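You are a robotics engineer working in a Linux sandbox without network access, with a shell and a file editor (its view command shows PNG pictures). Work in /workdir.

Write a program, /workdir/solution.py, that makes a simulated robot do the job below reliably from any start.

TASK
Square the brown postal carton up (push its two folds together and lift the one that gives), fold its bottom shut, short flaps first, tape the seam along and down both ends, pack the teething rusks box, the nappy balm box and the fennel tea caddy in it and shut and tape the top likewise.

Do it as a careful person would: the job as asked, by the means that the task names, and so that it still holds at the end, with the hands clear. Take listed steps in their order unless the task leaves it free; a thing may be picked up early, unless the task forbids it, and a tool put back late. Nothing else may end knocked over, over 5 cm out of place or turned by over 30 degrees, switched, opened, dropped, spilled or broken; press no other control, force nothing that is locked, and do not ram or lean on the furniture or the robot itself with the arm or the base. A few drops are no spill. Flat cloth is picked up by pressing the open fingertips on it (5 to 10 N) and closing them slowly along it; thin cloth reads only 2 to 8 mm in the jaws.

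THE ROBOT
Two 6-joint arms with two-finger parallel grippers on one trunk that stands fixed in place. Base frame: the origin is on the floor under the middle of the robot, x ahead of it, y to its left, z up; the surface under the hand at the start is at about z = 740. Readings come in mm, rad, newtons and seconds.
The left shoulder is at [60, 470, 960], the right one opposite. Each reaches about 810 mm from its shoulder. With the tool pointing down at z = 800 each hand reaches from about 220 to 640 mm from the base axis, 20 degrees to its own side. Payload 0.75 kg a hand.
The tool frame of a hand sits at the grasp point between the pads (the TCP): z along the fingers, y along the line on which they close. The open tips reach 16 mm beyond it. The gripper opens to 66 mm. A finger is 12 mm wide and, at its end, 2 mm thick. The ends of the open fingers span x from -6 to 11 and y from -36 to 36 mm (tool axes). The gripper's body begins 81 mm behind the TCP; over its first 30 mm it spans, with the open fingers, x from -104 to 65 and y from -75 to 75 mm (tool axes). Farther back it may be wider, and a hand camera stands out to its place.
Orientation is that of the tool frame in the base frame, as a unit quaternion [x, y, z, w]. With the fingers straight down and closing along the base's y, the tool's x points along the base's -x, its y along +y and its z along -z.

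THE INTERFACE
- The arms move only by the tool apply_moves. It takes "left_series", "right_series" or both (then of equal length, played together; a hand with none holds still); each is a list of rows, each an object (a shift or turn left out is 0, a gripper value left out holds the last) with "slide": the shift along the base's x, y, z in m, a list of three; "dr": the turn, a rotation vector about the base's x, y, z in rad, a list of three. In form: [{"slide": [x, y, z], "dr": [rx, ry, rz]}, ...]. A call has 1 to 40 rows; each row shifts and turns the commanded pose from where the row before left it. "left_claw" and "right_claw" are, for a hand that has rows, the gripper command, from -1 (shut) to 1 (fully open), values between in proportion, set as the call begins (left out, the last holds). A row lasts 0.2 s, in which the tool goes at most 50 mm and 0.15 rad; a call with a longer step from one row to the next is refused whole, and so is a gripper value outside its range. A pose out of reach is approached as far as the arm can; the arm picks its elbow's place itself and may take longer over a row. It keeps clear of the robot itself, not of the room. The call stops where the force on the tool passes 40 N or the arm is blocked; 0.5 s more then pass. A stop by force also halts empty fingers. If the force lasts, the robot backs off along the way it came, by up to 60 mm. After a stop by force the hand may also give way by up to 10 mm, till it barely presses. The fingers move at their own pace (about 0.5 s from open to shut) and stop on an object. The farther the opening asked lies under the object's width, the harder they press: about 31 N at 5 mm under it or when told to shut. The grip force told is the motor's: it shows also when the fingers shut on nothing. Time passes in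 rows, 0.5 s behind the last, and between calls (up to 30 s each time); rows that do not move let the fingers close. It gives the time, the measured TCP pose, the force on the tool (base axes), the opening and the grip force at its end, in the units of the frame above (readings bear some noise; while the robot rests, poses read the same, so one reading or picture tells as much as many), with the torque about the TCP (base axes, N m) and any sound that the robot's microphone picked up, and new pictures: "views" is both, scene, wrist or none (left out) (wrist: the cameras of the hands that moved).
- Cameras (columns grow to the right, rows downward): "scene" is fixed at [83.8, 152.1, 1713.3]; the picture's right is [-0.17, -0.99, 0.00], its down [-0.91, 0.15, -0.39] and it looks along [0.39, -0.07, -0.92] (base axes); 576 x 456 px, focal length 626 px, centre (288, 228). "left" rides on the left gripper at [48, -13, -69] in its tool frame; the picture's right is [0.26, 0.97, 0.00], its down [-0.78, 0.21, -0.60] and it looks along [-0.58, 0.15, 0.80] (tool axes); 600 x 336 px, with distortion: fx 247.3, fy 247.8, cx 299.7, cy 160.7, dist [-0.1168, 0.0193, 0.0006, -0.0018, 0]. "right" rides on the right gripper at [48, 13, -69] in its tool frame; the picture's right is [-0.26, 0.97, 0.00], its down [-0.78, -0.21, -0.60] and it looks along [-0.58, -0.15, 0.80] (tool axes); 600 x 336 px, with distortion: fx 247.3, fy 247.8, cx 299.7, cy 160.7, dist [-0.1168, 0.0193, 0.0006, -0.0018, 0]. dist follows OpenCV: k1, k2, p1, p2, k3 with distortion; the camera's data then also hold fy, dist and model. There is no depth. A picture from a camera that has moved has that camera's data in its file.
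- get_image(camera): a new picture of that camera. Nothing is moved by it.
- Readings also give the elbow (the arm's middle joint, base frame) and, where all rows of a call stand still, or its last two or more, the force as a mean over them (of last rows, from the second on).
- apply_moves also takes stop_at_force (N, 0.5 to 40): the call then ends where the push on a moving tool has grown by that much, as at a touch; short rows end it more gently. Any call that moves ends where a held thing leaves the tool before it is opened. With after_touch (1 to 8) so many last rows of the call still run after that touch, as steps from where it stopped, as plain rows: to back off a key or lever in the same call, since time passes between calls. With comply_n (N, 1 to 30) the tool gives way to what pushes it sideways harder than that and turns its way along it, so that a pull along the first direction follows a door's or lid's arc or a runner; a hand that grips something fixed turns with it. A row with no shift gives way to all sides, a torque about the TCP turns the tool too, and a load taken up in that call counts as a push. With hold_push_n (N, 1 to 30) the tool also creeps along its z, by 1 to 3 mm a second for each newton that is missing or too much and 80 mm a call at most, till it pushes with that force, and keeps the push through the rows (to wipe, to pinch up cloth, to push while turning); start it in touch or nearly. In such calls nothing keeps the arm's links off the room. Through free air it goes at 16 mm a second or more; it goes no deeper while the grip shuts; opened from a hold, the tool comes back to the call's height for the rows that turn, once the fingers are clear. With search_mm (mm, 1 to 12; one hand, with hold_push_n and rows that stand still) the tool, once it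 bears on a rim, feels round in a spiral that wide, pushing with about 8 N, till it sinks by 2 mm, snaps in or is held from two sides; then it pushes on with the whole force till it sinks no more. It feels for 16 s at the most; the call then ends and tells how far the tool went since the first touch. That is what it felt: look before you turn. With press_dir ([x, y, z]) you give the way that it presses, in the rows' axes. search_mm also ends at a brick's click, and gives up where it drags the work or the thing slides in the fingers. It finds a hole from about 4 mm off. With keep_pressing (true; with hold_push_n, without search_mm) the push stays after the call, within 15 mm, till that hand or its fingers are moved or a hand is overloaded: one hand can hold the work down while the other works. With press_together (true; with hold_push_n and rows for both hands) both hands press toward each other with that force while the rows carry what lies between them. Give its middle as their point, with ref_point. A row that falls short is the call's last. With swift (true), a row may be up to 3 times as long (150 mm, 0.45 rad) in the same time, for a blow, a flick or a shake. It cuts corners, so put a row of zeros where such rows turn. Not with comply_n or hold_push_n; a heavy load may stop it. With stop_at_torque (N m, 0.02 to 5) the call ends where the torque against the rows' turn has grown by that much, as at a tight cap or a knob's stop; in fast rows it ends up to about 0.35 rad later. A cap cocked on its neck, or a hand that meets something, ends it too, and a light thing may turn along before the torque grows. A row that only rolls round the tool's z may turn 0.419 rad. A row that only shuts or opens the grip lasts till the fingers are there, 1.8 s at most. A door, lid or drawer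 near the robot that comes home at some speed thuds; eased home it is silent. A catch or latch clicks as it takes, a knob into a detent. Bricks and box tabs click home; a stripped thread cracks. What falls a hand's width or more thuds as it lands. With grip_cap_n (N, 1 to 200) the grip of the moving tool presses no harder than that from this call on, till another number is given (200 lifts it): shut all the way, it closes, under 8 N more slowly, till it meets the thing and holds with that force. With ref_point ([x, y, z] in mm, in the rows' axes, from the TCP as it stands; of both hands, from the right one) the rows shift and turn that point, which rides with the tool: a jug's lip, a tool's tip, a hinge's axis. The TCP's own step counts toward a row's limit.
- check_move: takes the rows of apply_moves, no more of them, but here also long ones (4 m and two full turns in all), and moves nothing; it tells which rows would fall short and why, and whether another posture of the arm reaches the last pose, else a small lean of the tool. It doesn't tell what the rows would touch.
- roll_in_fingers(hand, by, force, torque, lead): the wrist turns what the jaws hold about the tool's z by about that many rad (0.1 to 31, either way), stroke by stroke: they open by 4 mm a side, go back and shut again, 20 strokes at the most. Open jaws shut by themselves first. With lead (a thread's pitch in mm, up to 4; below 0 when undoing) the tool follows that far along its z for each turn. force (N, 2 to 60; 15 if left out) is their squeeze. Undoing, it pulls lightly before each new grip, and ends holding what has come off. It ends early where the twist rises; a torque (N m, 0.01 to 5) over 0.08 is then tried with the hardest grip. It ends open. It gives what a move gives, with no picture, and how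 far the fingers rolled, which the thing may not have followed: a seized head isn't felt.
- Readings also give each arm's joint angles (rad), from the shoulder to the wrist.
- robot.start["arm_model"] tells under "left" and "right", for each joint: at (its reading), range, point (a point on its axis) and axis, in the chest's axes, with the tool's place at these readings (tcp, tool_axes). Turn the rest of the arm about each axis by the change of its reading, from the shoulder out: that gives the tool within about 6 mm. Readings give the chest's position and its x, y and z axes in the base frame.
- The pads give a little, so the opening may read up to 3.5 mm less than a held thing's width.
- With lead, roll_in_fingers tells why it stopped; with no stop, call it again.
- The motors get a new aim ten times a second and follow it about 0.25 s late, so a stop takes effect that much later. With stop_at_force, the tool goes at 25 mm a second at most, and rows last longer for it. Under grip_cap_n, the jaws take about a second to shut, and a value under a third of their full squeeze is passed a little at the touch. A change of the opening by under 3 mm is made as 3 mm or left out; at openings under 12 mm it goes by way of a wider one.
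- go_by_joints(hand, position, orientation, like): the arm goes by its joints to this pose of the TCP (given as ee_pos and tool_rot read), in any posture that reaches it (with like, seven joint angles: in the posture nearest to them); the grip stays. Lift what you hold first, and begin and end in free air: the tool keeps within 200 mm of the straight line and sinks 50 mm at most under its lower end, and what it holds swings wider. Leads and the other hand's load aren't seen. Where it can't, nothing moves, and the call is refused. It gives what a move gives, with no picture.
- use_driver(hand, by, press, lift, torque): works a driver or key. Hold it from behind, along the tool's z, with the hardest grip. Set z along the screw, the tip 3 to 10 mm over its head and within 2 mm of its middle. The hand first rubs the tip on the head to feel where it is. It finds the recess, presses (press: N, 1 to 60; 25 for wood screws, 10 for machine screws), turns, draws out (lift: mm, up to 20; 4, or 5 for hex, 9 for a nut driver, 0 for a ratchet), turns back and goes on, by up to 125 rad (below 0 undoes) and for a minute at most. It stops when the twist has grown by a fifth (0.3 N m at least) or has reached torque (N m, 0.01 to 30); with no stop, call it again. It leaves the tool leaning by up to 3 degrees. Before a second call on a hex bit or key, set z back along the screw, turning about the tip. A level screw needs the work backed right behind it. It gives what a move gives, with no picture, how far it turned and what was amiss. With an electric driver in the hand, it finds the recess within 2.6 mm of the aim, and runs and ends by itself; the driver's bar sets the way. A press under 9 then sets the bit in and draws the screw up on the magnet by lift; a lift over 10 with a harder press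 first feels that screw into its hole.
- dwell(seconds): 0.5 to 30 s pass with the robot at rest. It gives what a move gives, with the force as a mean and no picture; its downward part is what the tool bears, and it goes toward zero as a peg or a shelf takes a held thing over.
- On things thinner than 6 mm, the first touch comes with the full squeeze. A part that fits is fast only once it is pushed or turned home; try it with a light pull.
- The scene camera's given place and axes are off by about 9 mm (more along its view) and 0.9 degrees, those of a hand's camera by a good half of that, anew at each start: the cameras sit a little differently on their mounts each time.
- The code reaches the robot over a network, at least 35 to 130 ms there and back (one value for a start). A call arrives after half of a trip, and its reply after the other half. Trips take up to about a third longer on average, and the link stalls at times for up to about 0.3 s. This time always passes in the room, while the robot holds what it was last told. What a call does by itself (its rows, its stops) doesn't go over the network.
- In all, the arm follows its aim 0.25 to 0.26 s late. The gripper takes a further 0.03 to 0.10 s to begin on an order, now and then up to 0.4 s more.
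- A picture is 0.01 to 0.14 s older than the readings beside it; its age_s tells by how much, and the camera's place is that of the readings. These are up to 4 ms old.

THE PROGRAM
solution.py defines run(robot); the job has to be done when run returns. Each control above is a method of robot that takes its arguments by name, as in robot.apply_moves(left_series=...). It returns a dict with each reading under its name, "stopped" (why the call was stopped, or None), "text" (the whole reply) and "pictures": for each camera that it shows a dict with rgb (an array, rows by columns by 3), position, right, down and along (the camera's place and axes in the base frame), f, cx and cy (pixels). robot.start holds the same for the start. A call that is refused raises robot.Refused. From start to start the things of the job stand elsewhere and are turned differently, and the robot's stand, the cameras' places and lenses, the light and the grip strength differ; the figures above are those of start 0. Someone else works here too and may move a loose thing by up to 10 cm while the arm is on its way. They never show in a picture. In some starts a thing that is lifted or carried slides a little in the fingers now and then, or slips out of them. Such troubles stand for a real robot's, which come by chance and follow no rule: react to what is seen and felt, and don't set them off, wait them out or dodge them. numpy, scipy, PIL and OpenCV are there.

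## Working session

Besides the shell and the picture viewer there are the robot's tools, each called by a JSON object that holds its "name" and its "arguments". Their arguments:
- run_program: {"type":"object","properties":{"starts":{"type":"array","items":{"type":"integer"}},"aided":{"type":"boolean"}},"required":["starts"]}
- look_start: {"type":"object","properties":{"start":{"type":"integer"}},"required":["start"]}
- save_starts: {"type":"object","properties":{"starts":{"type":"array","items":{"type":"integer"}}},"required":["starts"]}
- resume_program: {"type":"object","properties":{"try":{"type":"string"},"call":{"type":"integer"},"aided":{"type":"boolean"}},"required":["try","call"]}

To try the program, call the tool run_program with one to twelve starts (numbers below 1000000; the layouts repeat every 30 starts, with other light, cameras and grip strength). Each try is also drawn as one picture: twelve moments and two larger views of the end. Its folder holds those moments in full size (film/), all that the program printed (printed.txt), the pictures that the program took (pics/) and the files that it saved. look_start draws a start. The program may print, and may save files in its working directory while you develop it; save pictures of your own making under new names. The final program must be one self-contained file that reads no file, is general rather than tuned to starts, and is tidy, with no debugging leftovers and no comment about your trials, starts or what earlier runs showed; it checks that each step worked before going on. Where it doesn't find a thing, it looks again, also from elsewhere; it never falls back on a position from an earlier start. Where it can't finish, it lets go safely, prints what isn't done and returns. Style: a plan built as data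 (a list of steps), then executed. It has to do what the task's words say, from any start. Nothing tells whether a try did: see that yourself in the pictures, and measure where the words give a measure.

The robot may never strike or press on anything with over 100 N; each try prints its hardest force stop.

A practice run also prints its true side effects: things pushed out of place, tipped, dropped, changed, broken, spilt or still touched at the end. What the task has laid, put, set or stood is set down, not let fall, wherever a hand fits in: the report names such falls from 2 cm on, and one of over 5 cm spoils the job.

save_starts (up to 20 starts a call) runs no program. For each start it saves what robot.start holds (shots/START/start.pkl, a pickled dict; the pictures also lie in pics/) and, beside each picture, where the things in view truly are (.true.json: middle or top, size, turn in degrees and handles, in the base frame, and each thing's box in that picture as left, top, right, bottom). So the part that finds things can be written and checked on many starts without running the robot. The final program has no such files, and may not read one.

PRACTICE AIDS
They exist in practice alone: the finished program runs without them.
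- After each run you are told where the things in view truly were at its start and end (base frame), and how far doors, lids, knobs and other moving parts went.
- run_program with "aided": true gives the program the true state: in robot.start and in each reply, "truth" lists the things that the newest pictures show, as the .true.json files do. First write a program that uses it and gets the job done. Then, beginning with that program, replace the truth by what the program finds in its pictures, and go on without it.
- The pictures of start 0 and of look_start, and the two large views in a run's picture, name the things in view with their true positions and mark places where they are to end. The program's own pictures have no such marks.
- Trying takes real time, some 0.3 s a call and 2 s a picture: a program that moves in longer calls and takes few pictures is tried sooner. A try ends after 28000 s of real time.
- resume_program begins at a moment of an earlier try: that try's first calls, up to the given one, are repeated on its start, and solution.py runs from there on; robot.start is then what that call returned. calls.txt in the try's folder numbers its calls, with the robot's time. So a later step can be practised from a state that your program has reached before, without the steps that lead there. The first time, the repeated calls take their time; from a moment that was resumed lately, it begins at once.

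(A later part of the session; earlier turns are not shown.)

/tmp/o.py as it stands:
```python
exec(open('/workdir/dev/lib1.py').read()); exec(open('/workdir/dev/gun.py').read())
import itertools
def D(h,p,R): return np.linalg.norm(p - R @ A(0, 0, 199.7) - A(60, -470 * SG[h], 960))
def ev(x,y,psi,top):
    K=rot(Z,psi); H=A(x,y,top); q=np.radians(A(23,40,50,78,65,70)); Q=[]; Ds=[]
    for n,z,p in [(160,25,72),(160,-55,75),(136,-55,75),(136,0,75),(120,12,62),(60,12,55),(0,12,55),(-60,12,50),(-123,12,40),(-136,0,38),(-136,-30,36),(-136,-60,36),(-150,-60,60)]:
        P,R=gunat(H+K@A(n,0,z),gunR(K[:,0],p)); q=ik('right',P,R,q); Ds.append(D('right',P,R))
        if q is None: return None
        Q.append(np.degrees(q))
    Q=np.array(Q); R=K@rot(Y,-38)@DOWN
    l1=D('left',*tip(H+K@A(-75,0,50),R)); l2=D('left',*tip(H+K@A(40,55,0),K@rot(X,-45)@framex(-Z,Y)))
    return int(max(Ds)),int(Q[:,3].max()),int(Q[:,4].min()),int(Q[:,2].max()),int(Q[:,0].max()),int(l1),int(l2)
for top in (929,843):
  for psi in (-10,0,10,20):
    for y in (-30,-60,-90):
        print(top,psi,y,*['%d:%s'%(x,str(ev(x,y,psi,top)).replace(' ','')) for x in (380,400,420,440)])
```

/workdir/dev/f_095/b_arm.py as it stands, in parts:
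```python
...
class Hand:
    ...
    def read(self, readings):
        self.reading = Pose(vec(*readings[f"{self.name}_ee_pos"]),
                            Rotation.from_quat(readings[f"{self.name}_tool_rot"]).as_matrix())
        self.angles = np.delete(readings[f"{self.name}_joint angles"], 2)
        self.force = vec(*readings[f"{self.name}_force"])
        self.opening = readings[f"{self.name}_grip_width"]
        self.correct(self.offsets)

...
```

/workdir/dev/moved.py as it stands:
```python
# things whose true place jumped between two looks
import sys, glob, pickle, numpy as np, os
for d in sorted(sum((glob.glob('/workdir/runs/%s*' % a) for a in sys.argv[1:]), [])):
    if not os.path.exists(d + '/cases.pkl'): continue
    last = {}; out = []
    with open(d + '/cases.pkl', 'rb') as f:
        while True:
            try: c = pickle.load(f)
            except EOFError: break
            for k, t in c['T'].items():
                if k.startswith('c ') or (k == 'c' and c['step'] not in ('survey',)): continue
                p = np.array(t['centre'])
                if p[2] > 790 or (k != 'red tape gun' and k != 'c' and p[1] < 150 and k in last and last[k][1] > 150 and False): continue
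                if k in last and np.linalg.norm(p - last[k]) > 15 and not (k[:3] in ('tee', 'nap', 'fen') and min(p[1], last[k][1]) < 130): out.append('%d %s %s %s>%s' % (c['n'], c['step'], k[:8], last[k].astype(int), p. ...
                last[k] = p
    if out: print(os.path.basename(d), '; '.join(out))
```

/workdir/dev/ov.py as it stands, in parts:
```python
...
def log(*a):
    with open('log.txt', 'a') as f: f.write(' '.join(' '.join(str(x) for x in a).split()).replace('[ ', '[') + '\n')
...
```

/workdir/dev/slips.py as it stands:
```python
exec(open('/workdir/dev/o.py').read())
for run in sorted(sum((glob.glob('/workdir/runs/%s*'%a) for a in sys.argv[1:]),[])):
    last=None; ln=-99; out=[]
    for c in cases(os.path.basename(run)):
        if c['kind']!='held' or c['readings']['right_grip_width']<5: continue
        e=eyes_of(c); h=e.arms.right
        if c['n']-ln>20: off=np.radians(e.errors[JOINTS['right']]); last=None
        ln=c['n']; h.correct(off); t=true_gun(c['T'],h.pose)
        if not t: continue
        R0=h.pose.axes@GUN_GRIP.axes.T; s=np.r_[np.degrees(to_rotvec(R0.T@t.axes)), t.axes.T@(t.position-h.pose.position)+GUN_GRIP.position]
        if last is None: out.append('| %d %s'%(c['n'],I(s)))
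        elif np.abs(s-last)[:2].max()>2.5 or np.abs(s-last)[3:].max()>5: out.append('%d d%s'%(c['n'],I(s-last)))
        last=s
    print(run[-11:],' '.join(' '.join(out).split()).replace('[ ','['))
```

```bash
cd /workdir; dev/LS 095 | cut -c1-200; python3 dev/moved.py 095; python3 dev/slips.py 095
```

```text
## 095_start100
2 square_up: 66 STOP stopped in row 10 (right hand): the held thing left the tool; the commanded pose is now th
END
## 095_start101
9 tape_seam: 269 HEARD thud
10 tip_over: 279 carton 3 inverted [385 -71 10 92 90 90 95 96] UNSEEN 0.8s
10 tip_over: TROUBLE the carton isn't to be seen as expected
END
## 095_start102
2 square_up: 66 STOP stopped in row 10 (right hand): the held thing left the tool; the commanded pose is now th
END
## 095_start91
END
## 095_start92
2 square_up: 71 STOP stopped in row 9 (right hand): the held thing left the tool; the commanded pose is now the
END
## 095_start93
2 square_up: TROUBLE the fingers met nothing
END
## 095_start94
END
## 095_start95
13 pack: 346 STOP stopped in row 8 (left hand): the held thing left the tool; the commanded pose is now the
13 pack: TROUBLE stopped in row 8 (left hand): the held thing left the tool; the commanded pose is now the measured one
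END
## 095_start96
2 square_up: 66 STOP stopped in row 11 (right hand): the held thing left the tool; the commanded pose is now th
END
## 095_start97
2 square_up: 65 STOP stopped in row 11 (right hand): the held thing left the tool; the commanded pose is now th
14 pack: 357 fennel t [404 319 -90] UNSEEN
END
## 095_start98
END
## 095_start99
2 square_up: 70 STOP stopped in row 9 (right hand): the held thing left the tool; the commanded pose is now the
9 tape_seam: 151 tape gun [559 -392 22] UNSEEN
20 tape_seam: 453 tape gun [565 -390 22] UNSEEN
20 tape_seam: 459 tape gun [565 -390 22] UNSEEN
20 tape_seam: 463 tape gun [565 -390 22] UNSEEN
END
095_start101 272 tape_seam red tape [ 421 -433  769]>[ 498 -457  769]; 593 tape_seam red tape [ 498 -457  769]>[ 425 -432  769]
095_start102 291 tape_seam red tape [ 396 -389  769]>[ 411 -385  769]
095_start94 275 tape_seam red tape [ 546 -422  769]>[ 564 -420  769]
095_start95 357 pack nappy ba [382 325 761]>[392 305 761]
095_start98 338 pack nappy ba [378 293 761]>[400 272 761]
095_start99 340 pack nappy ba [400 284 761]>[428 272 761]; 355 pack fennel t [488 275 780]>[505 271 780]
95_start100 | 160 [-1 -1 0 -1 0 4] | 452 [0 -1 0 3 -2 0]
95_start101 | 161 [0 -1 0 -2 -1 3] | 482 [-1 -1 0 2 -2 3]
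95_start102 | 160 [1 3 -1 -4 -8 -2] | 472 [1 3 -1 -5 -7 -4]
095_start91 | 160 [1 2 -1 -1 1 -3] | 461 [1 2 0 -1 0 -5]
095_start92 | 165 [-1 -1 -1 -2 -2 -5] | 457 [-1 0 -1 0 -1 -5]
095_start93 | 228 [0 0 -1 -1 1 5] | 521 [1 2 -1 2 0 6]
095_start94 | 160 [0 0 0 -1 0 0] 240 d[0 -1 -11 5 -3 1] | 456 [0 0 0 0 -1 0]
095_start95 | 166 [-1 -1 -1 1 4 2] | 494 [1 3 -1 1 4 0]
095_start96 | 160 [0 0 -1 -2 0 -3] | 456 [-1 -1 0 0 -2 -4]
095_start97 | 159 [-1 -1 0 0 0 -4] | 459 [0 0 0 0 0 -3]
095_start98 | 163 [0 -1 -1 -1 2 2] | 464 [0 0 -2 1 2 2]
095_start99 | 166 [0 -1 0 -4 -3 2] | 478 [0 -1 -1 -3 -4 -1]
```

```bash
cd /workdir; awk '$1>=250 && $1<=300' runs/095_start101/log.txt | cut -c1-170; awk '$1>=258 && $1<=280' runs/095_start101/moves.txt; echo; awk '$1>=28 && $1<=75' runs/095_start93/log.txt | cut -c1-170; awk '$1>=28 && $1<=48' runs/095_start93/moves.txt
```

```text
253 T [-135 -39 28] (7, -1) > [-135 2 -44] p28 e [3 -4 0] M0.9 w23 D169 rip
257 T [-157 6 38] > [-174 5 -6] p43 e [2 -2 0] M0.2 w23 D213
258 HEARD snap
261 T [-165 60 45] > [-183 0 48] p50 e [3 -2 0] M0.3 w23 D269 snap
265 T [-100 85 60] (0, 0) > [-124 -194 74] p66 e [5 -3 3] M0.1 w23 D334
269 HEARD thud
272 carton 1 inverted [385 -71 10 92 90 90 95 96] err [-2.8 0.7 -0.2] [0 -5 -8 -3 -5] 0.3s
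273 COLOUR tape [53 50 49 48 48 48 47 47 47 47 48 47 46 47 47 46 46 46 47 46 47 46 48]
279 carton 3 inverted [385 -71 10 92 90 90 95 96] UNSEEN 0.8s
290 carton 3 inverted [385 -71 10 92 90 90 95 96] err [-0.4 2.2 -0.4] [0 -10 -7 -2 -5] 7.7s
293 carton 3 inverted [385 -71 10 92 90 90 95 96] err [-0.2 3. -0.3] [0 -10 -7 -2 -5] 3.9s
296 carton 3 inverted [385 -71 10 92 90 90 95 96] err [-0.1 4.5 -0.2] [0 -10 -11 -1 -5] 3.9s
299 carton 3 inverted [385 -71 10 92 90 90 95 96] err [-0.1 4.4 -0.4] [0 -7 -8 0 -5] 3.7s
258 r [113 -99 1140] e[0.9 -1.2 3.8] 1.1 F[1 1 -9] w22.6
262 r [253 -277 1186] e[1.7 0.4 3.5] 1.2 F[-4 2 -7] w22.6
266 l [367 -17 934] e[1.5 -1.4 1.7] 0.3 F[2 -2 -4] w66.0
267 l [346 95 1046] e[0.2 -1.7 2.4] 0.3 F[7 -8 1] w66.0
268 r [407 -466 1026] e[1.2 -0.3 2.4] 1.1 F[1 -1 1] w22.6
269 r [382 -441 756] e[0.3 -2. 0.7] 1.1 F[1 -1 2] w19.2
270 r [381 -440 755] e[-0.5 -1.2 0.1] 0.4 F[-2 -1 3] w53.2
271 r [380 -439 886] e[-0.9 -0.6 0.2] 0.6 F[-1 -1 -6] w53.2
274 l [330 94 1048] e[1.3 0.9 1.6] 0.2 F[8 -6 2] w66.0
274 r [388 -242 1046] e[1.4 -0.4 -0.1] 0.2 F[-8 -1 -4] w53.2
275 l [329 94 1046] e[0.8 1.3 -0.1] 0.3 F[8 -6 2] w63.0
275 r [387 -241 1047] e[0.9 0.6 0.7] 0.5 F[-4 0 -2] w63.2
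276 l [332 73 977] e[0.4 -0.2 0.6] 0.3 F[0 0 4] w63.0
276 r [384 -224 977] e[0.7 -1.5 0.5] 0.4 F[1 0 4] w63.2

32 carton 1 lying [327 23 -91 2 0 0 0 0] err [-6.6 -3.8 0.9] [0 0 0 0 0] 0.2s
37 carton 3 lying [327 23 -91 2 0 0 0 0] err [-7.6 -1. 0.8] [0 0 0 0 0] 0.5s
51 span 411.3
53 span 397.7
54 span 397.2
28 l [408 63 750] e[0.8 -0. 3.7] 0.5 F[-1 2 12] w0.0
29 l [294 71 749] e[6.9 1. -1. ] 1.2 F[8 -10 6] w0.0
29 r [293 -200 757] e[5.5 0.2 0.4] 1.0 F[9 7 5] w0.0
30 l [285 68 763] e[-1.8 -1.8 -2.2] 0.4 F[0 0 -7] w0.0
30 r [288 -199 771] e[0.7 0.9 -0.5] 0.1 F[1 -1 -6] w0.0
31 l [283 71 836] e[-4.4 1.3 -4.7] 0.2 F[-1 1 -6] w0.0
31 r [289 -198 845] e[1.8 1.9 -0.7] 0.1 F[0 -1 -6] w0.0
33 l [286 68 843] e[-1.6 -1.6 2.6] 0.4 F[-2 2 -4] w6.0
33 r [289 -197 849] e[2.4 2.5 2.4] 0.5 F[4 4 -5] w0.0
34 l [308 153 837] e[1.8 -1.1 1. ] 0.3 F[7 -8 -3] w6.0
34 r [305 -283 836] e[-0.2 1.9 2.1] 0.5 F[6 4 -3] w0.0
38 l [305 157 762] e[0.6 -0. -0.3] 0.2 F[2 -1 3] w6.0
38 r [304 -283 760] e[0.5 -1. -0.9] 0.3 F[0 0 4] w0.0
39 l [305 158 749] e[0.1 0.4 -0. ] 0.3 F[1 0 3] w6.0
39 r [303 -283 749] e[0.1 -1.1 0.8] 0.4 F[0 0 4] w0.0
40 l [304 158 747] e[-0.5 0.8 0.2] 0.4 F[0 2 5] w6.0
40 r [302 -283 745] e[-0.7 -1. -0.6] 0.4 F[-1 -1 4] w0.0
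41 l [304 159 744] e[-1.2 1.6 0. ] 0.6 F[-3 4 4] w6.0
41 r [303 -283 744] e[-0.3 -1.2 0.9] 0.4 F[-2 -4 12] w0.0
42 l [303 159 742] e[-1.4 1.5 0.5] 0.6 F[-5 5 10] w6.5
42 r [303 -283 744] e[0. -1.4 3.2] 0.8 F[-8 -9 26] w0.0
43 l [303 158 742] e[-1.4 1.1 2.9] 0.5 F[-9 11 21] w7.0
44 l [303 159 741] e[-0.4 0.9 -0.4] 0.4 F[2 -3 7] w5.0
44 r [303 -285 752] e[-0.3 -0.8 -0.3] 0.1 F[6 3 -7] w0.0
45 r [302 -278 751] e[-1.5 -2.4 -1.1] 0.1 F[-3 -2 4] w0.0
46 r [302 -278 752] e[-1.5 -2.3 -0.1] 0.1 F[-4 -2 4] w0.0
47 r [302 -270 753] e[-1.3 -2.4 0.4] 0.2 F[-4 -4 4] w0.0
48 r [301 -266 753] e[-2.3 -2.6 0.9] 0.2 F[-5 -3 3] w0.0
```

```bash
cd /workdir; awk '$1>=50 && $1<=150 || /=====|TROUBLE/' runs/095_start93/log.txt | head -40 | cut -c1-170; awk '$1>=49 && $1<=76' runs/095_start93/moves.txt; echo; awk '$1>=49 && $1<=76' runs/095_start91/moves.txt;  awk '$1>=145 && $1<=175' runs/095_start101/log.txt | cut -c1-170;  awk '$1>=145 && $1<=162' runs/095_start101/moves.txt
```

```text
===== 0 survey call 0 t0
===== 1 drag_into_reach call 17 t14
===== 2 square_up call 32 t34
51 span 411.3
53 span 397.7
54 span 397.2
TROUBLE the fingers met nothing
81 carton 3 lying [365 6 -105 2 0 0 0 0] err [-7.1 -1.4 0.9] [0 0 0 0 0] 8.8s
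===== 1 drag_into_reach call 81 t112
86 carton 3 lying [365 6 -105 2 0 0 0 0] err [-7.9 -1.8 0.5] [0 0 0 0 0] 0.8s
97 carton 1 lying [328 22 -92 2 0 0 0 0] err [-7.3 -2.4 1. ] [0 0 0 0 0] 0.3s
===== 2 square_up call 97 t142
102 carton 3 lying [328 22 -92 2 0 0 0 0] err [-7.7 -1.1 1.1] [0 0 0 0 0] 0.7s
117 span 410.8
119 span 403.9
120 span 395.6
140 carton 1 lying [415 -54 -90 90 0 0 0 0] err [-5.9 -0.5 0.1] [0 0 0 0 0] 0.5s
===== 3 stand_up call 140 t279
146 carton 3 lying [415 -54 -90 90 0 0 0 0] err [-3.9 -0.6 -0.1] [0 0 0 0 0] 0.7s
===== 4 spread_long_flaps call 155 t308
===== 5 fold_bottom_short_flaps call 169 t330
===== 6 slide call 183 t371
===== 7 fold_bottom_long_flaps call 195 t395
===== 8 hold_shut call 202 t411
===== 9 tape_seam call 212 t441
===== 10 tip_over call 341 t633
===== 11 set_upright call 354 t664
===== 12 pack call 372 t705
===== 13 pack call 396 t747
===== 14 pack call 420 t793
===== 15 slide call 444 t832
===== 16 fold_top_short_flaps call 456 t852
===== 17 slide call 470 t895
===== 18 fold_top_long_flaps call 482 t920
===== 19 hold_shut call 495 t957
===== 20 tape_seam call 505 t986
===== 21 stand_clear call 634 t1178
===== END
49 r [302 -263 753] e[-1.4 -3.1 0.4] 0.2 F[-5 -3 3] w0.0
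50 r [303 -259 752] e[-0.7 -3.5 -0. ] 0.2 F[-6 -4 4] w0.0
51 l [303 158 742] e[-0.2 0.1 -0.2] 0.4 F[-4 6 6] w6.0
51 r [301 -253 756] e[-2.2 6.4 3.4] 0.9 F[0 1 -6] w0.0
52 l [303 157 742] e[-0.7 -1. -0.1] 0.4 F[-2 7 12] w6.0
52 r [298 -240 785] e[-4.6 16.6 8.7] 2.7 F[0 0 -7] w0.0
53 l [303 157 742] e[-0.7 -1.2 -0.1] 0.4 F[-2 9 13] w6.2
53 r [299 -234 812] e[-4. 14.4 7.1] 2.2 F[0 0 -6] w0.0
54 l [303 157 742] e[-0.8 -1.5 0.7] 0.3 F[-2 2 -4] w6.0
54 r [301 -227 845] e[-2.6 1.6 0.7] 0.8 F[0 0 -7] w0.0
55 l [303 156 743] e[-0.3 -2. 1.4] 0.2 F[0 0 -2] w6.0
55 r [301 -173 893] e[-2.3 1.5 1.6] 0.3 F[-5 -3 -2] w0.0
56 l [304 156 749] e[1. -2.2 2.6] 0.4 F[0 -2 -6] w6.0
57 l [392 71 752] e[-1.7 -5.2 3.2] 0.5 F[2 -2 3] w6.0
57 r [390 -198 912] e[-4.4 2.7 1. ] 0.8 F[2 0 4] w0.0
58 r [390 -198 912] e[-4.9 2.7 1.1] 0.8 F[0 0 -2] w0.0
59 r [391 -198 912] e[-4.3 2.7 1. ] 0.7 F[2 -1 -1] w28.0
60 r [393 -191 917] e[-2. 1.8 2.2] 0.5 F[0 0 3] w28.0
61 r [393 -190 914] e[-1.7 2.4 1.3] 0.7 F[1 0 3] w28.0
62 r [393 -190 911] e[-1.6 2.5 1. ] 0.8 F[1 0 3] w28.0
63 r [393 -190 909] e[-2.2 1.9 1.6] 0.8 F[2 0 4] w28.0
64 r [393 -190 907] e[-1.9 1.9 1.7] 0.6 F[2 0 4] w28.0
65 r [393 -190 905] e[-1.6 2.1 2.3] 0.7 F[1 0 3] w28.0
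66 r [394 -190 902] e[-1.1 2.1 1.3] 0.7 F[1 0 3] w28.0
67 r [393 -190 899] e[-1.7 2. 1.3] 0.7 F[2 0 4] w28.0
68 r [393 -190 898] e[-1.7 2. 2.6] 0.7 F[1 0 4] w28.0
69 r [393 -190 895] e[-2.1 2.1 2.6] 0.7 F[1 1 4] w28.0
70 r [392 -191 892] e[-2.5 1.8 1.3] 0.7 F[0 -1 3] w28.0
74 l [391 72 750] e[-2.8 -4.1 1.5] 0.4 F[4 -3 2] w5.2
74 r [394 -194 889] e[-1.2 -2.1 -1.2] 0.2 F[2 0 2] w28.0
75 l [390 65 761] e[-3.3 -11.1 12.1] 1.4 F[-3 -2 12] w38.2
75 r [393 -195 888] e[-1.5 -2.3 -2.2] 0.5 F[-1 0 2] w40.0
76 l [395 101 1078] e[1.3 -1.1 0.5] 0.3 F[0 0 -6] w40.2
76 r [394 -226 1080] e[-0.5 -2.6 0.5] 0.2 F[0 1 -6] w40.0

49 l [305 162 741] e[-0.1 2.4 -0.9] 0.3 F[-2 13 19] w1.3
49 r [310 -245 778] e[2.9 3.6 4.5] 1.1 F[0 -14 -6] w0.0
50 l [305 162 741] e[-0.1 2.4 -0.9] 0.3 F[-3 12 19] w1.4
50 r [311 -236 809] e[3.8 4.5 6.9] 1.5 F[0 -11 -5] w0.0
51 l [307 162 742] e[1.6 1.8 -0.1] 0.2 F[0 3 -2] w4.9
51 r [308 -221 842] e[1.2 -0.6 0.9] 0.5 F[1 -4 -7] w0.0
52 l [307 162 742] e[1.7 2.3 -0.1] 0.2 F[2 2 -3] w5.1
52 r [308 -166 893] e[1.1 0. 3.5] 0.5 F[-5 -6 1] w0.0
53 l [307 162 745] e[2.3 2.2 -2.5] 0.2 F[2 1 -10] w4.9
54 l [396 78 748] e[1.5 2.2 -1.6] 0.1 F[1 0 2] w5.3
54 r [396 -195 912] e[0.5 -0.3 3.5] 0.3 F[2 -2 6] w0.0
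55 r [395 -195 912] e[0.3 0.2 3.7] 0.3 F[0 -2 -1] w0.0
56 r [395 -194 913] e[-0.1 0.9 4.8] 0.5 F[3 0 0] w27.8
57 r [394 -186 915] e[-0.9 0.8 1.8] 0.1 F[0 0 4] w27.9
58 r [394 -186 912] e[-0.8 0.7 1.3] 0.3 F[-1 -2 2] w27.9
59 r [394 -185 910] e[-0.7 1.4 2.6] 0.3 F[0 -1 5] w27.9
60 r [394 -185 909] e[-0.8 1.7 4.1] 0.4 F[2 0 5] w27.9
61 r [394 -185 906] e[-0.5 1.6 3. ] 0.4 F[2 -1 5] w27.9
62 r [394 -184 903] e[-0.9 1.9 2.8] 0.5 F[1 -1 6] w28.5
63 r [394 -184 903] e[-0.8 2.4 4.9] 0.8 F[-2 -2 8] w28.9
64 r [393 -174 902] e[-1.4 2.1 -2.3] 1.0 F[-3 -5 14] w30.4
65 l [395 111 782] e[0.9 0.2 -0.3] 0.5 F[8 -6 -6] w6.0
65 r [393 -150 902] e[-1.8 -1.9 -4. ] 1.3 F[-4 -2 9] w29.6
66 l [395 236 942] e[0.3 0.1 -0.7] 0.3 F[0 0 -6] w6.0
67 r [395 -57 860] e[0.5 -6.3 -5.9] 1.7 F[-9 -8 3] w27.9
70 r [395 -186 904] e[0.3 0.6 1.7] 0.3 F[9 4 -4] w27.9
71 r [396 -212 944] e[0.9 -0.4 1.5] 0.4 F[2 2 -5] w27.9
73 l [397 236 948] e[1.8 0.3 5.7] 1.1 F[1 1 -1] w43.0
73 r [396 -211 946] e[1.4 0.2 3. ] 0.4 F[2 2 -4] w43.0
74 l [251 91 1012] e[-2.7 -1.4 -2. ] 0.4 F[1 8 0] w43.0
74 r [252 -151 1015] e[-0.7 0.3 0.3] 0.3 F[1 -8 1] w43.0
75 l [255 93 905] e[1.8 0. 0.5] 0.3 F[-1 0 4] w43.0
75 r [250 -152 905] e[-2.4 -0.3 0.6] 0.5 F[-1 1 2] w43.0
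145 carton 1 inverted [386 -74 10 92 90 90 95 96] err [-1.4 4.7 -0.1] [-1 -2 -7 -3 -4] 1.1s
148 tape gun [428 -430 -13]
150 tape gun [421 -433 -13] err [5.3 2.3 0.6]
152 tape gun [421 -433 -13] err [3.8 2.4 0.5]
161 T [160 50 56] (0, 0) > [159 -116 53] p56 e [3 0 1] M0.2 w22 D503
165 T [160 40 56] > [155 0 40] p56 e [0 1 1] M0.2 w22 D513
169 T [158 -44 58] > [162 -4 -46] p58 e [2 0 1] M0.2 w22 D497
173 T [150 -46 58] > [147 1 -44] p58 e [0 0 0] M0.2 w22 D486
146 r [300 -379 984] e[0.3 1. 0.1] 0.3 F[7 2 3] w66.0
147 r [290 -340 982] e[-0.2 0.2 -1.8] 0.4 F[-6 -3 -2] w66.0
149 r [341 -426 886] e[0.3 3.3 0.5] 0.3 F[2 0 5] w66.0
151 r [360 -435 812] e[0.6 -0.8 1.4] 0.2 F[2 1 5] w66.0
153 r [359 -435 810] e[0.2 -1.5 -0.3] 0.2 F[0 0 3] w53.0
154 r [380 -440 796] e[-1.3 -1. -0.9] 0.5 F[-7 -1 3] w53.0
155 r [382 -440 756] e[0.8 -0.7 0.8] 0.3 F[3 2 5] w53.0
156 r [382 -440 756] e[1.1 -1. 0.4] 0.3 F[-1 0 5] w21.6
157 r [404 -466 1018] e[-1.5 -0.4 -4.8] 1.7 F[-7 6 -4] w21.6
158 r [489 -157 1152] e[1.2 2.5 2.6] 1.2 F[-14 -4 -7] w21.6
162 r [464 -43 1139] e[-0.9 1.7 2.5] 1.3 F[-13 -7 -6] w21.6
```

```bash
cd /workdir; awk '$1>=145 && $1<=162 || $1>=450 && $1<=478' runs/095_start99/log.txt | cut -c1-150; cat dev/f/c_see.py | sed -n '/^class View/,$p'
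```

```text
148 carton 1 inverted [380 -68 11 92 90 90 96 96] err [4.3 -0.6 0.5] [0 0 -7 -4 -4] 1.2s
151 tape gun [559 -392 22] UNSEEN
153 tape gun [559 -392 22] err [6.8 0.4 0.1]
155 tape gun [559 -392 22] err [5.7 0.7 0.2]
157 tape gun [559 -392 22] err [7.3 0.8 0.2]
450 carton 1 upright [379 -67 13 88 90 90 90 95] err [5.8 0.7 -0. ] [0 -7 -1 2 -3] 1.2s
453 tape gun [565 -390 22] UNSEEN
455 tape gun [565 -390 22] err [6.9 0.5 -0.6]
457 tape gun [565 -390 22] err [6.2 -0.5 -0.3]
459 tape gun [565 -390 22] UNSEEN
463 tape gun [565 -390 22] UNSEEN
465 tape gun [565 -390 22] err [4.7 0.3 -0.5]
467 tape gun [565 -390 22] err [5. -0.7 -0.3]
469 tape gun [565 -390 22] err [6.5 -0.6 -0.3]
478 T [160 50 56] (0, 0) > [156 -117 52] p57 e [0 0 2] M0.3 w22 D485
class View:
    """An undistorted picture with its camera. A camera's error is six numbers: a turn about `pivot` and a shift.
    `blind` lists the parts that hide something."""

    def __init__(self, picture, white=None):
        self.K = vec([picture["f"], 0, picture["cx"]], [0, picture.get("fy", picture["f"]), picture["cy"]], [0, 0, 1])
        self.rgb = np.ascontiguousarray(picture["rgb"])
        if picture.get("dist") is not None:
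            self.rgb = cv2.undistort(self.rgb, self.K, vec(*picture["dist"]))
        self.size = vec(*self.rgb.shape[1::-1])
        self.eye = self.pivot = vec(*picture["position"])
        self.axes = Rotation.from_matrix(np.c_[picture["right"], picture["down"], picture["along"]]).as_matrix()
        self.blind = []
        self.maps = {}
        logs = np.log(cv2.GaussianBlur(self.rgb.astype(np.float32), (0, 0), 0.7) + 6)
        self.light, self.warm, self.sunny = logs.mean(2), logs[..., 0] - logs[..., 1], logs[..., 1] - logs[..., 2]
        self.white = self.table_tint() if white is None else white
        self.warm -= self.white[0]
        self.sunny -= self.white[1]

    def table_tint(self):
        """The commonest tint among the brighter parts of the table top."""
        pixels = self.project(vec(*[(x, y, TABLE) for x in range(220, 640, 8) for y in range(-560, 500, 8)]))
        pixels = pixels[self.inside(pixels)]
        light = self.read(self.light, pixels)
        tints = np.c_[self.read(self.warm, pixels), self.read(self.sunny, pixels)][light >= np.median(light)]
        seed = tints[np.argsort(tints.sum(1))[len(tints) // 5]]
        for _ in range(4):
            seed = np.median(tints[np.linalg.norm(tints - seed, axis=1) < 0.08], axis=0)
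        return seed

    def camera(self, error=None):
        if error is None:
            return self.eye, self.axes
        turn = from_rotvec(np.radians(error[:3]))
        return self.pivot + turn @ (self.eye - self.pivot) + error[3:], turn @ self.axes

    def correct(self, error):
        self.eye, self.axes = self.camera(error)

    def into(self, frame, pivot):
        self.eye, self.axes, _ = within(frame, Pose(self.eye, self.axes))
        self.pivot = pivot

    def project(self, points, error=None):
        eye, axes = self.camera(error)
        seen = (points - eye) @ axes @ self.K.T
        return seen[..., :2] / np.maximum(seen[..., 2:], 1e-3)

    def rays(self, pixels, error=None):
        rays = np.c_[pixels, np.ones(len(pixels))] @ np.linalg.inv(self.K).T @ self.camera(error)[1].T
        return rays / np.linalg.norm(rays, axis=1)[:, None]

    def inside(self, pixels):
        return ((pixels > 3) & (pixels < self.size - 4)).all(-1)

    @staticmethod
    def read(image, pixels):
        grid = pixels.astype(np.float32).reshape(-1, pixels.shape[-2], 2)
        values = cv2.remap(image, grid[..., 0], grid[..., 1], cv2.INTER_LINEAR, borderMode=cv2.BORDER_REPLICATE)
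        return values.reshape(pixels.shape[:-1])

    def likeness(self, colour):
        """How much each pixel looks like that colour, from 0 to 1."""
        if colour == "dark":
            return -1.5 * self.light
        if colour not in self.maps:
            (a, b), wide = TINTS[colour]
            along = (self.warm * a + self.sunny * b) / (a * a + b * b)
            aside = np.abs(self.warm * b - self.sunny * a) / (a * a + b * b)
            like = ramp(along, 0, 1) * ramp(aside, 2 * wide, wide) * (ramp(along, 2.8, 2) if colour == "kraft" else 1)
            self.maps[colour] = like.astype(np.float32)
        return self.maps[colour]


def corners_of(parts):
    return np.concatenate([origin + solid.corners @ axes.T for origin, axes, solid in parts])


Outline = namedtuple("Outline", "ends share normal colour")


def points_on(parts, ends, share):
    corners = corners_of(parts)
    return corners[ends[:, 0]] + (corners[ends[:, 1]] - corners[ends[:, 0]]) * share[:, None]


def outline(view, parts, error, spacing):
    """Points on the visible edges: the edge's corners, how far along it, the outward normal in the picture, and the
    colour that ends there ("" where only the shading changes)."""
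    eye = view.camera(error)[0]
    edges, first = [], 0
    for k, (origin, axes, solid) in enumerate(parts):
        facing = solid.normals @ (axes.T @ (eye - origin)) > solid.offsets
        one, other = facing[solid.edges[:, 2]], facing[solid.edges[:, 3]]
        rows = np.c_[solid.edges[:, :2] + first, np.full(len(one), k), one != other]
        edges.append(rows[(one != other) | (one & other & solid.creased)])
        first += len(solid.corners)
    edges = np.concatenate(edges)
    a, b = corners_of(parts)[edges[:, :2].T]
    sight = eye - (a + b) / 2
    length = np.linalg.norm(np.cross(b - a, sight), axis=1) / (sight ** 2).sum(1) * view.K[0, 0]
    counts = np.minimum(60, length / spacing + 0.6).astype(int)
    share = np.concatenate([(np.arange(count) + 0.5) / max(count, 1) for count in counts])
    edges = np.repeat(edges, counts, axis=0)
    ends, index, rim = edges[:, :2], edges[:, 2], edges[:, 3] > 0

    points = points_on(parts, ends, share)
    pixels = view.project(points, error)
    along = view.project(points_on(parts, ends, share + 0.01), error) - pixels
    normal = np.c_[along[:, 1], -along[:, 0]] / (np.linalg.norm(along, axis=1)[:, None] + 1e-9)
    middles = np.array([origin + axes @ solid.middle for origin, axes, solid in parts])
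    inward = view.project(points + 0.02 * (middles[index] - points), error) - pixels
    normal *= np.where((inward * normal).sum(1) > 0, -1, 1)[:, None]

    everything = parts + view.blind
    depth = np.linalg.norm(points - eye, axis=1)
    visible = view.inside(pixels) & (cast(everything, eye, (points - eye) / depth[:, None])[0] > depth - 1)
    beside = np.clip(5 * view.K[0, 0] / depth, 2, 5)[:, None] * normal
    behind, which, far_normal = cast(everything, eye, view.rays(pixels + beside, error))
    near_normal = cast(parts, eye, view.rays(pixels - beside, error))[2]
    colours = np.array([part.solid.colour for part in everything] + ["none"])
    differs = colours[which] != colours[index]
    shaded = (np.abs(behind - depth) > 25) | ((far_normal * near_normal).sum(1) < 0.8)
    keep = visible & (which < len(parts)) & (differs | shaded)
    return Outline(ends[keep], share[keep], normal[keep], np.where(rim & differs, colours[index], "")[keep])


def steps_near(view, pixels, normal, colours, reach):
    """The four clearest steps in the picture along each normal: how many pixels away, and how clear (0 to 1)."""
    offsets = np.arange(-reach - 2, reach + 2.1, 0.5)
    tangent = np.c_[-normal[:, 1], normal[:, 0]]

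    def fall(image, k):
        line = pixels[k, None] + offsets[:, None] * normal[k, None]
        profile = sum(view.read(image, line + aside * tangent[k, None]) for aside in (-2, 0, 2)) / 3
        return profile[:, :-4] - profile[:, 4:]

    steep = np.zeros((len(pixels), len(offsets) - 4))
    for colour in set(colours):
        k = colours == colour
        if colour:
            steep[k] = fall(view.likeness(colour), k) / 0.25
        else:
            steep[k] = np.sqrt(sum(fall(image, k) ** 2 for image in (view.light, view.warm, view.sunny))) / 0.09
    before, here, after = steep[:, :-2], steep[:, 1:-1], steep[:, 2:]
    peaks = np.where((here > before) & (here >= after) & (here > 0.2), here, 0)
    best = np.argsort(-peaks, 1)[:, :4]
    before, here, after, peaks = (np.take_along_axis(v, best, 1) for v in (before, here, after, peaks))
    between = 0.25 * np.clip((before - after) / np.minimum(before - 2 * here + after, -1e-6), -1, 1)
    return offsets[3:-3][best] + between, peaks ** 2 / (1 + peaks ** 2)


Fit = namedtuple("Fit", "x cov found score")


def fit(views, model, guess, cov, start=None):
    """Moves a model's parameters, known with this covariance, until its edges lie on those in the pictures.

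    model(x) gives the parts, and `views` maps the place in x of each camera's error to its view. The result has the
    parameters, their covariance, the share of the outline that was found in each view, and a score to compare by."""
    variances, directions = np.linalg.eigh(cov)
    root = (directions * np.sqrt(np.abs(variances)))[:, variances > 1e-8]
    strayed = np.linalg.pinv(root) @ ((guess if start is None else start) - guess)
    random, count = np.random.default_rng(0), len(strayed)
    for farthest, tries, spacing in ((45, 120, 8), (10, 10, 5), (4, 1, 5))[0 if start is None else 1:]:
        x = guess + root @ strayed
        parts, nudged = model(x), [(near, model(near)) for near in x + 0.05 * root.T]
        rows = []
        for k, view in views.items():
            ends, share, normal, colours = outline(view, parts, x[k:k + 6], spacing)
            if len(ends):
                pixels = view.project(points_on(parts, ends, share), x[k:k + 6])
                shifted = vec(*[view.project(points_on(other, ends, share), near[k:k + 6]) for near, other in nudged])
                slopes = ((shifted - pixels) * normal).sum(2).T / 0.05
                reach = np.clip(2.5 * np.sqrt((slopes ** 2).sum(1).mean()), 4, farthest)
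                rows.append((slopes, *steps_near(view, pixels, normal, colours, reach), np.full(len(ends), reach),
                             (colours != "") | (colours == "").all(), np.full(len(ends), k)))
        if not rows:
            return Fit(guess, cov, np.zeros(len(views)), 0.0)
        slopes, steps, clear, reach, rim, source = map(np.concatenate, zip(*rows))
        weight = np.where(rim, 1, 0.5) / 6
        products = (slopes[:, :, None] * slopes[:, None]).reshape(len(slopes), -1)
        moves = random.normal(size=(tries, count))
        moves *= np.minimum(1, 0.6 * reach.max() / np.sqrt(((moves @ slopes.T) ** 2).mean(1) + 1e-9))[:, None]
        moves[0] = 0
        for width in np.geomspace(max(1.5, reach.max() / 4), 1.2, 12):
            miss = steps - (moves @ slopes.T)[..., None]
            pull = clear * np.exp(-0.5 * (miss / width) ** 2)
            support = pull.sum(2)
            pull *= (weight / (support + 0.2) / width ** 2)[..., None]
            curvature = (pull.sum(2) @ products).reshape(tries, count, -1) + np.eye(count)
            moves += np.linalg.solve(curvature, ((pull * miss).sum(2) @ slopes - strayed - moves)[..., None])[..., 0]
        scores = np.log1p(support / 0.2) @ weight - 0.5 * ((strayed + moves) ** 2).sum(1)
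        best = np.argmax(scores)
        strayed = strayed + moves[best]
    found = vec(*[((support[best] > 0.15) & rim)[source == k].sum() / max(1, rim[source == k].sum()) for k in views])
    score = scores[best] - 0.8 * weight.sum()
    return Fit(guess + root @ strayed, root @ np.linalg.inv(curvature[best]) @ root.T, found, score)


def search(view, thing, colour, reach, turns):
    """The thing, shifted by up to `reach` and turned by one of `turns` to where its colour fits the picture best."""
    corners = corners_of([part for part in thing.parts() if part.solid.colour == colour])
    middle = vec(thing.x, thing.y, corners[:, 2].mean())
    radius = 1.3 * np.linalg.norm(corners - middle, axis=1).max()
    step = radius / 24
    offsets = step * np.arange(-24 - int(reach / step), 25 + int(reach / step))
    plane = middle + np.stack(np.meshgrid(offsets, offsets, [0], indexing="ij"), -1).reshape(-1, 3)
    rays = (plane - view.eye) / np.linalg.norm(plane - view.eye, axis=1)[:, None]
    pixels, shape = view.project(plane), (len(offsets), -1)
    seen = (view.inside(pixels) & (cast(view.blind, view.eye, rays)[1] < 0)).reshape(shape).astype(np.float32)
    like = seen * view.read(view.likeness(colour), pixels.reshape(*shape, 2))
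    central = rays[np.abs(plane - middle).max(1) < 24.5 * step]

    def mean(mask):
        total, count = (cv2.matchTemplate(image, mask, cv2.TM_CCORR) for image in (like, seen))
        return total / (count + 0.15 * mask.sum() + 1e-6)

    finds = []
    for turn in turns:
        turned = thing._replace(yaw=thing.yaw + turn)
        parts = turned.parts()
        coloured = vec(*[part.solid.colour == colour for part in parts], False)
        mask = coloured[cast(parts, view.eye, central)[1]].reshape(49, 49).astype(np.float32)
        score = mean(mask) - mean(cv2.dilate(mask, np.ones((7, 7))) - mask)
        shift = offsets[24 + np.array(np.unravel_index(score.argmax(), score.shape))]
        finds.append((score.max(), turned._replace(x=thing.x + shift[0], y=thing.y + shift[1])))
    return max(finds, key=lambda find: find[0])[1]
```

```bash
cd /workdir; cat > /tmp/a.py <<'E'
import glob,re
for d in sorted(glob.glob('/workdir/runs/09[015]_start*')):
    L=open(d+'/log.txt').read().split('\n'); c=[int(l.split()[0]) for l in L if ' span ' in l][0]
    R=[l for l in open(d+'/moves.txt') if c-9<=int(l.split()[0])<=c+2 and l.split()[1]=='r']
    out=[]
    for l in R:
        m=re.match(r'(\d+) r \[(.*?)\] e\[(.*?)\] \S+ F\[(.*?)\]',l); p=list(map(float,m[2].split())); e=list(map(float,m[3].split())); F=list(map(float,m[4].split()))
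        if p[2]>746: out.append('%d,%d(%.1f,%.1f)%d'%(-p[1],p[2]-740,e[1],e[2],F[1]))
    print(d[-3:],' '.join(out))
E
python3 /tmp/a.py
```

```text
t61 283,11(1.3,-0.7)3 275,12(1.7,0.6)-2 267,10(1.8,-1.4)-3 263,11(1.2,-0.8)-3 260,12(0.2,0.4)-4 256,12(0.6,0.9)-4 254,12(-1.7,0.2)-6 254,11(-5.0,-0.4)-11 252,12(1.2,0.5)-8 249,38(2.2,3.2)-19 239,69(3.7,5.0)-14
t63 274,12(-1.0,-1.0)-3 274,13(-0.9,0.1)-2 265,12(-0.7,-0.7)-4 262,13(-1.6,0.0)-4 258,13(-1.1,0.5)-3 254,13(-1.3,-0.1)-5 250,13(-0.8,0.4)-4 246,13(-1.5,-0.1)-4 245,12(-4.7,-0.8)-9 244,14(0.9,1.3)-6 240,40(2.5,3.7)-17 231,72(3.5,6.9)-12
t68 285,8(-0.2,-0.9)2 278,9(-0.5,-0.7)-3 270,9(-0.8,0.2)-3 266,9(-1.0,-0.0)-3 263,9(-1.8,-0.6)-3 258,9(-1.0,0.2)-4 254,9(-1.2,0.2)-4 252,9(-3.0,-0.0)-6 252,8(-7.0,-1.4)-9 252,10(0.2,1.1)-4 247,38(1.9,4.6)-18 239,67(3.0,5.7)-14
t69 285,11(-0.4,-0.0)2 278,10(-0.8,-0.5)-3 269,11(-0.6,-0.2)-2 266,10(-1.0,-0.4)-4 262,11(-0.9,0.6)-3 258,11(-1.7,0.0)-3 255,10(-2.0,-0.4)-5 254,10(-5.6,-0.5)-8 254,12(0.6,1.1)-6 250,39(1.4,4.0)-17 241,69(3.3,5.9)-11
t70 288,9(-1.5,-1.3)2 280,9(-1.2,-1.0)-2 280,10(-2.1,-0.3)-3 272,11(-1.2,0.7)-3 269,11(-2.3,0.7)-2 264,10(-2.1,0.1)-4 260,9(-1.5,-0.9)-4 257,10(-2.4,-0.5)-5 255,10(-5.1,-0.4)-5 254,13(1.4,2.9)-4 250,39(2.4,4.4)-16 241,69(3.7,6.0)-11
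t71 276,9(0.7,-1.1)-2 276,9(0.0,-1.4)-3 277,10(-0.9,-0.1)-2 268,12(0.3,2.0)-4 265,11(-0.3,0.8)-4 260,10(0.2,0.2)-4 257,10(-0.4,-0.2)-4 256,10(-3.1,-0.2)-7 255,10(-6.4,-0.6)-11 254,11(0.2,0.9)-4 250,38(1.5,4.1)-18 241,69(3.2,5.9)-12
t72 286,13(-0.8,1.0)3 278,13(-0.4,0.8)-3 269,12(0.4,0.5)-3 266,11(-0.6,-0.9)-3 262,11(-1.4,-0.4)-4 259,12(-1.5,0.0)-4 255,11(-2.4,-0.9)-4 251,12(-2.0,-0.1)-5 251,11(-5.7,-0.3)-10 250,13(0.2,1.7)-6 246,41(1.7,5.6)-20 238,69(2.5,4.8)-15
t73 288,10(0.0,0.4)3 280,9(-0.3,-0.0)-4 273,9(-0.9,-0.4)-5 269,9(-1.1,-0.2)-5 265,9(-0.8,-0.1)-4 262,9(-1.9,0.0)-6 261,9(-5.1,-0.5)-9 260,11(0.6,1.5)-7 256,38(2.1,4.8)-17 246,67(3.9,5.6)-13
t74 284,10(0.0,-0.3)2 278,11(-1.5,0.1)-3 269,10(-0.6,-0.4)-2 266,10(-1.5,-0.7)-3 261,10(-1.0,-0.1)-4 258,11(-2.0,0.4)-4 255,10(-3.1,-0.7)-6 254,10(-5.6,-0.6)-8 254,13(-0.1,2.1)-4 249,39(2.6,4.3)-16 241,68(2.5,4.7)-13
t75 280,11(0.8,-0.6)3 272,11(0.3,-0.3)-3 265,10(0.3,-0.9)-2 261,11(0.2,-0.5)-4 257,11(-0.1,0.2)-4 253,12(-0.6,0.4)-3 249,11(-0.5,-0.1)-3 248,11(-3.3,-0.5)-8 248,11(-6.7,-0.5)-10 247,13(0.5,1.4)-2 243,39(2.3,3.7)-18 233,70(4.0,6.0)-12
t76 287,10(-1.3,-0.7)3 279,11(-0.9,0.4)-3 270,10(-0.5,-0.7)-2 268,10(-1.6,-0.1)-4 264,10(-1.8,-0.7)-2 259,10(-1.0,0.1)-4 257,9(-3.1,-1.2)-4 257,9(-6.7,-0.7)-8 257,12(-0.1,2.1)-3 252,39(1.4,4.6)-17 243,69(3.5,6.7)-11
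t77 287,11(-0.1,0.8)3 279,11(-0.5,0.5)-3 272,11(-0.9,0.2)-2 269,9(-1.6,-1.0)-3 264,10(-0.7,-0.2)-3 260,11(-0.9,0.5)-4 257,10(-1.8,-0.4)-5 256,10(-5.0,-0.7)-7 255,12(1.1,1.3)-4 249,39(4.5,4.9)-14 241,69(4.0,5.7)-12
t78 286,9(-0.7,-0.4)2 277,10(0.2,0.1)-3 270,9(-0.4,-0.2)-3 267,9(-1.4,-0.6)-2 263,9(-1.4,-0.7)-4 259,10(-1.2,0.2)-4 256,10(-2.0,0.7)-4 254,9(-4.5,-0.2)-8 253,11(0.8,1.7)-7 250,37(1.8,3.9)-18 240,67(3.4,5.4)-13
t79 282,10(-0.8,-1.1)2 275,11(-1.7,-0.9)-3 273,11(0.7,-0.6)-3 266,11(-0.0,-0.5)-3 264,11(-2.4,-0.3)-4 260,12(-2.0,0.7)-3 255,11(-1.7,-0.3)-4 253,12(-3.0,0.2)-6 252,11(-6.5,-0.2)-8 252,12(0.0,0.6)-4 248,40(1.9,4.5)-17 238,69(3.4,5.7)-13
t87 284,10(0.6,-0.4)3 276,11(-0.0,-0.3)-3 267,10(1.0,-0.6)-2 264,11(0.3,-0.1)-4 260,11(0.3,-0.0)-4 257,11(-0.7,0.6)-3 253,11(-0.5,0.0)-4 252,9(-3.8,-1.5)-7 252,11(0.5,0.2)-7 247,38(1.9,3.1)-19 239,68(3.1,4.8)-14
t88 282,11(-1.0,-0.4)2 274,10(-1.8,-0.9)-4 275,10(-1.9,-0.7)-2 266,12(-1.4,0.7)-3 263,12(-2.4,1.0)-3 258,11(-1.7,0.1)-4 254,11(-1.4,-0.6)-4 251,11(-2.5,0.0)-4 249,11(-4.5,-0.2)-5 248,13(0.7,2.1)-6 244,40(1.9,5.3)-16 235,69(3.3,5.9)-12
t89 282,11(0.1,0.3)3 274,10(0.9,-0.4)-3 268,11(-1.5,0.4)-3 263,11(-0.8,0.1)-4 259,11(-0.8,-0.1)-4 255,11(-0.7,-0.0)-4 252,11(-1.5,0.3)-4 251,11(-4.7,0.4)-6 250,12(0.9,1.3)-6 246,38(2.5,3.7)-16 237,68(3.8,4.9)-12
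t90 279,9(-0.8,-0.9)-3 279,9(-0.9,-0.9)-3 279,11(-0.8,0.9)-2 271,10(-1.0,0.1)-2 267,10(-0.9,-0.0)-4 263,10(-1.4,-0.4)-3 258,11(-0.0,0.6)-4 255,10(-0.6,0.3)-4 254,8(-4.0,-1.9)-6 254,11(0.4,0.6)-8 249,38(2.0,4.6)-18 240,68(3.7,5.8)-12
100 293,8(-2.0,-1.6)2 284,10(-1.1,0.1)-4 276,9(-1.0,-0.6)-3 272,9(-1.1,-0.5)-5 268,10(-1.2,0.6)-4 265,10(-1.9,-0.3)-3 260,9(-1.3,-0.9)-5 259,9(-4.5,-0.8)-7 258,11(0.7,1.3)-7 253,38(3.4,4.0)-17 244,70(4.2,7.4)-11
101 282,11(-1.0,0.7)3 273,11(-0.2,-0.1)-3 266,11(-0.6,0.3)-3 263,11(-1.7,0.5)-4 258,11(-0.6,-0.2)-3 254,10(-0.6,-0.3)-4 252,10(-2.6,-0.7)-7 251,10(-5.8,-0.8)-10 251,11(0.4,0.7)-5 246,39(2.7,4.1)-16 237,69(3.3,5.8)-13
102 284,11(0.3,-0.1)4 276,10(-0.3,-0.7)-2 269,10(-0.8,-0.8)-3 265,11(-1.2,-0.0)-3 262,11(-1.7,0.3)-2 257,11(-1.3,-0.3)-3 254,11(-2.2,0.2)-6 254,11(-5.6,-0.4)-9 253,12(0.3,0.7)-5 247,40(3.8,5.2)-15 240,69(3.6,5.9)-13
t91 282,10(-0.8,0.4)2 274,10(0.1,-0.2)-3 267,10(-1.0,-0.4)-4 263,10(-1.2,0.1)-3 259,10(-1.0,0.5)-4 255,10(-1.3,-0.5)-4 252,10(-2.1,0.0)-4 251,10(-5.4,-0.1)-9 251,11(0.3,0.9)-4 245,38(3.6,4.5)-14 236,69(4.5,6.9)-11
t92 284,10(0.3,-0.1)3 276,10(-0.3,0.2)-3 268,9(-0.4,-0.6)-4 265,10(-0.7,0.0)-4 261,10(-0.6,-0.2)-4 257,10(-0.5,0.2)-4 254,10(-2.3,-0.3)-4 254,9(-5.5,-1.0)-8 253,12(0.6,1.7)-6 248,38(2.7,3.9)-16 240,68(2.9,5.6)-14
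t93 285,12(-0.8,-0.3)3 278,11(-2.4,-1.1)-2 278,12(-2.3,-0.1)-2 270,13(-2.4,0.4)-4 266,13(-2.6,0.9)-3 263,13(-3.1,0.4)-3 259,12(-3.5,-0.0)-4 253,16(6.4,3.4)1 240,45(16.6,8.7)0 234,72(14.4,7.1)0
t94 287,11(-0.6,-0.2)3 281,11(-2.2,-0.2)-3 273,11(-2.1,-0.0)-3 269,11(-2.6,-0.4)-4 265,12(-2.0,0.3)-4 262,11(-3.1,-0.3)-4 258,11(-3.1,-0.6)-4 256,11(-5.0,0.0)-5 255,14(0.5,2.5)-4 251,40(1.5,4.4)-16 242,69(3.3,5.6)-10
t95 286,8(1.5,-0.7)3 279,8(0.9,-1.1)-2 280,9(0.2,-0.6)-2 272,9(0.4,0.1)-3 268,10(-0.1,0.6)-4 264,9(0.2,-0.1)-4 260,9(0.2,-0.1)-4 257,9(-1.4,-0.3)-4 257,9(-4.4,-0.3)-8 256,11(0.7,2.1)-8 252,38(2.0,4.9)-18 242,68(4.3,6.6)-14
t96 287,9(0.0,-1.7)3 279,10(0.1,-0.4)-4 272,10(-0.4,0.0)-3 267,10(0.5,0.0)-2 264,10(-0.6,-0.6)-3 261,10(-1.2,-0.2)-3 257,10(-1.6,0.0)-3 256,10(-4.3,-0.2)-8 255,11(0.3,0.7)-8 252,37(1.3,3.2)-17 242,68(3.1,5.4)-14
t97 283,9(1.4,-1.3)3 276,10(0.2,-0.0)-2 268,9(0.2,-1.1)-3 264,10(0.2,-0.6)-4 260,10(0.3,-0.1)-4 257,11(0.0,0.4)-4 255,10(-2.0,0.1)-6 254,10(-5.2,-0.4)-10 253,11(0.4,0.3)-8 249,38(2.0,3.7)-20 240,68(3.5,5.3)-14
t98 289,10(-0.5,0.6)3 281,10(-0.7,0.8)-1 274,8(-2.3,-1.3)-3 271,8(-2.7,-0.8)-4 266,9(-1.7,0.2)-4 262,9(-1.4,0.1)-5 257,9(-1.2,-0.0)-6 255,9(-3.0,-0.3)-6 254,8(-6.3,-1.0)-8 254,12(0.2,2.3)-3 250,38(1.5,5.2)-17 241,68(2.7,6.0)-14
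t99 284,9(0.9,-1.4)3 276,9(0.9,-1.4)-2 277,11(-0.2,0.2)-2 269,10(-0.1,-0.2)-3 265,10(-0.2,-0.1)-3 261,10(-0.2,-0.3)-3 258,10(-1.1,-0.5)-4 258,10(-4.7,-0.6)-9 257,11(0.8,0.6)-8 253,38(2.1,4.0)-19 243,69(4.1,6.4)-13
```

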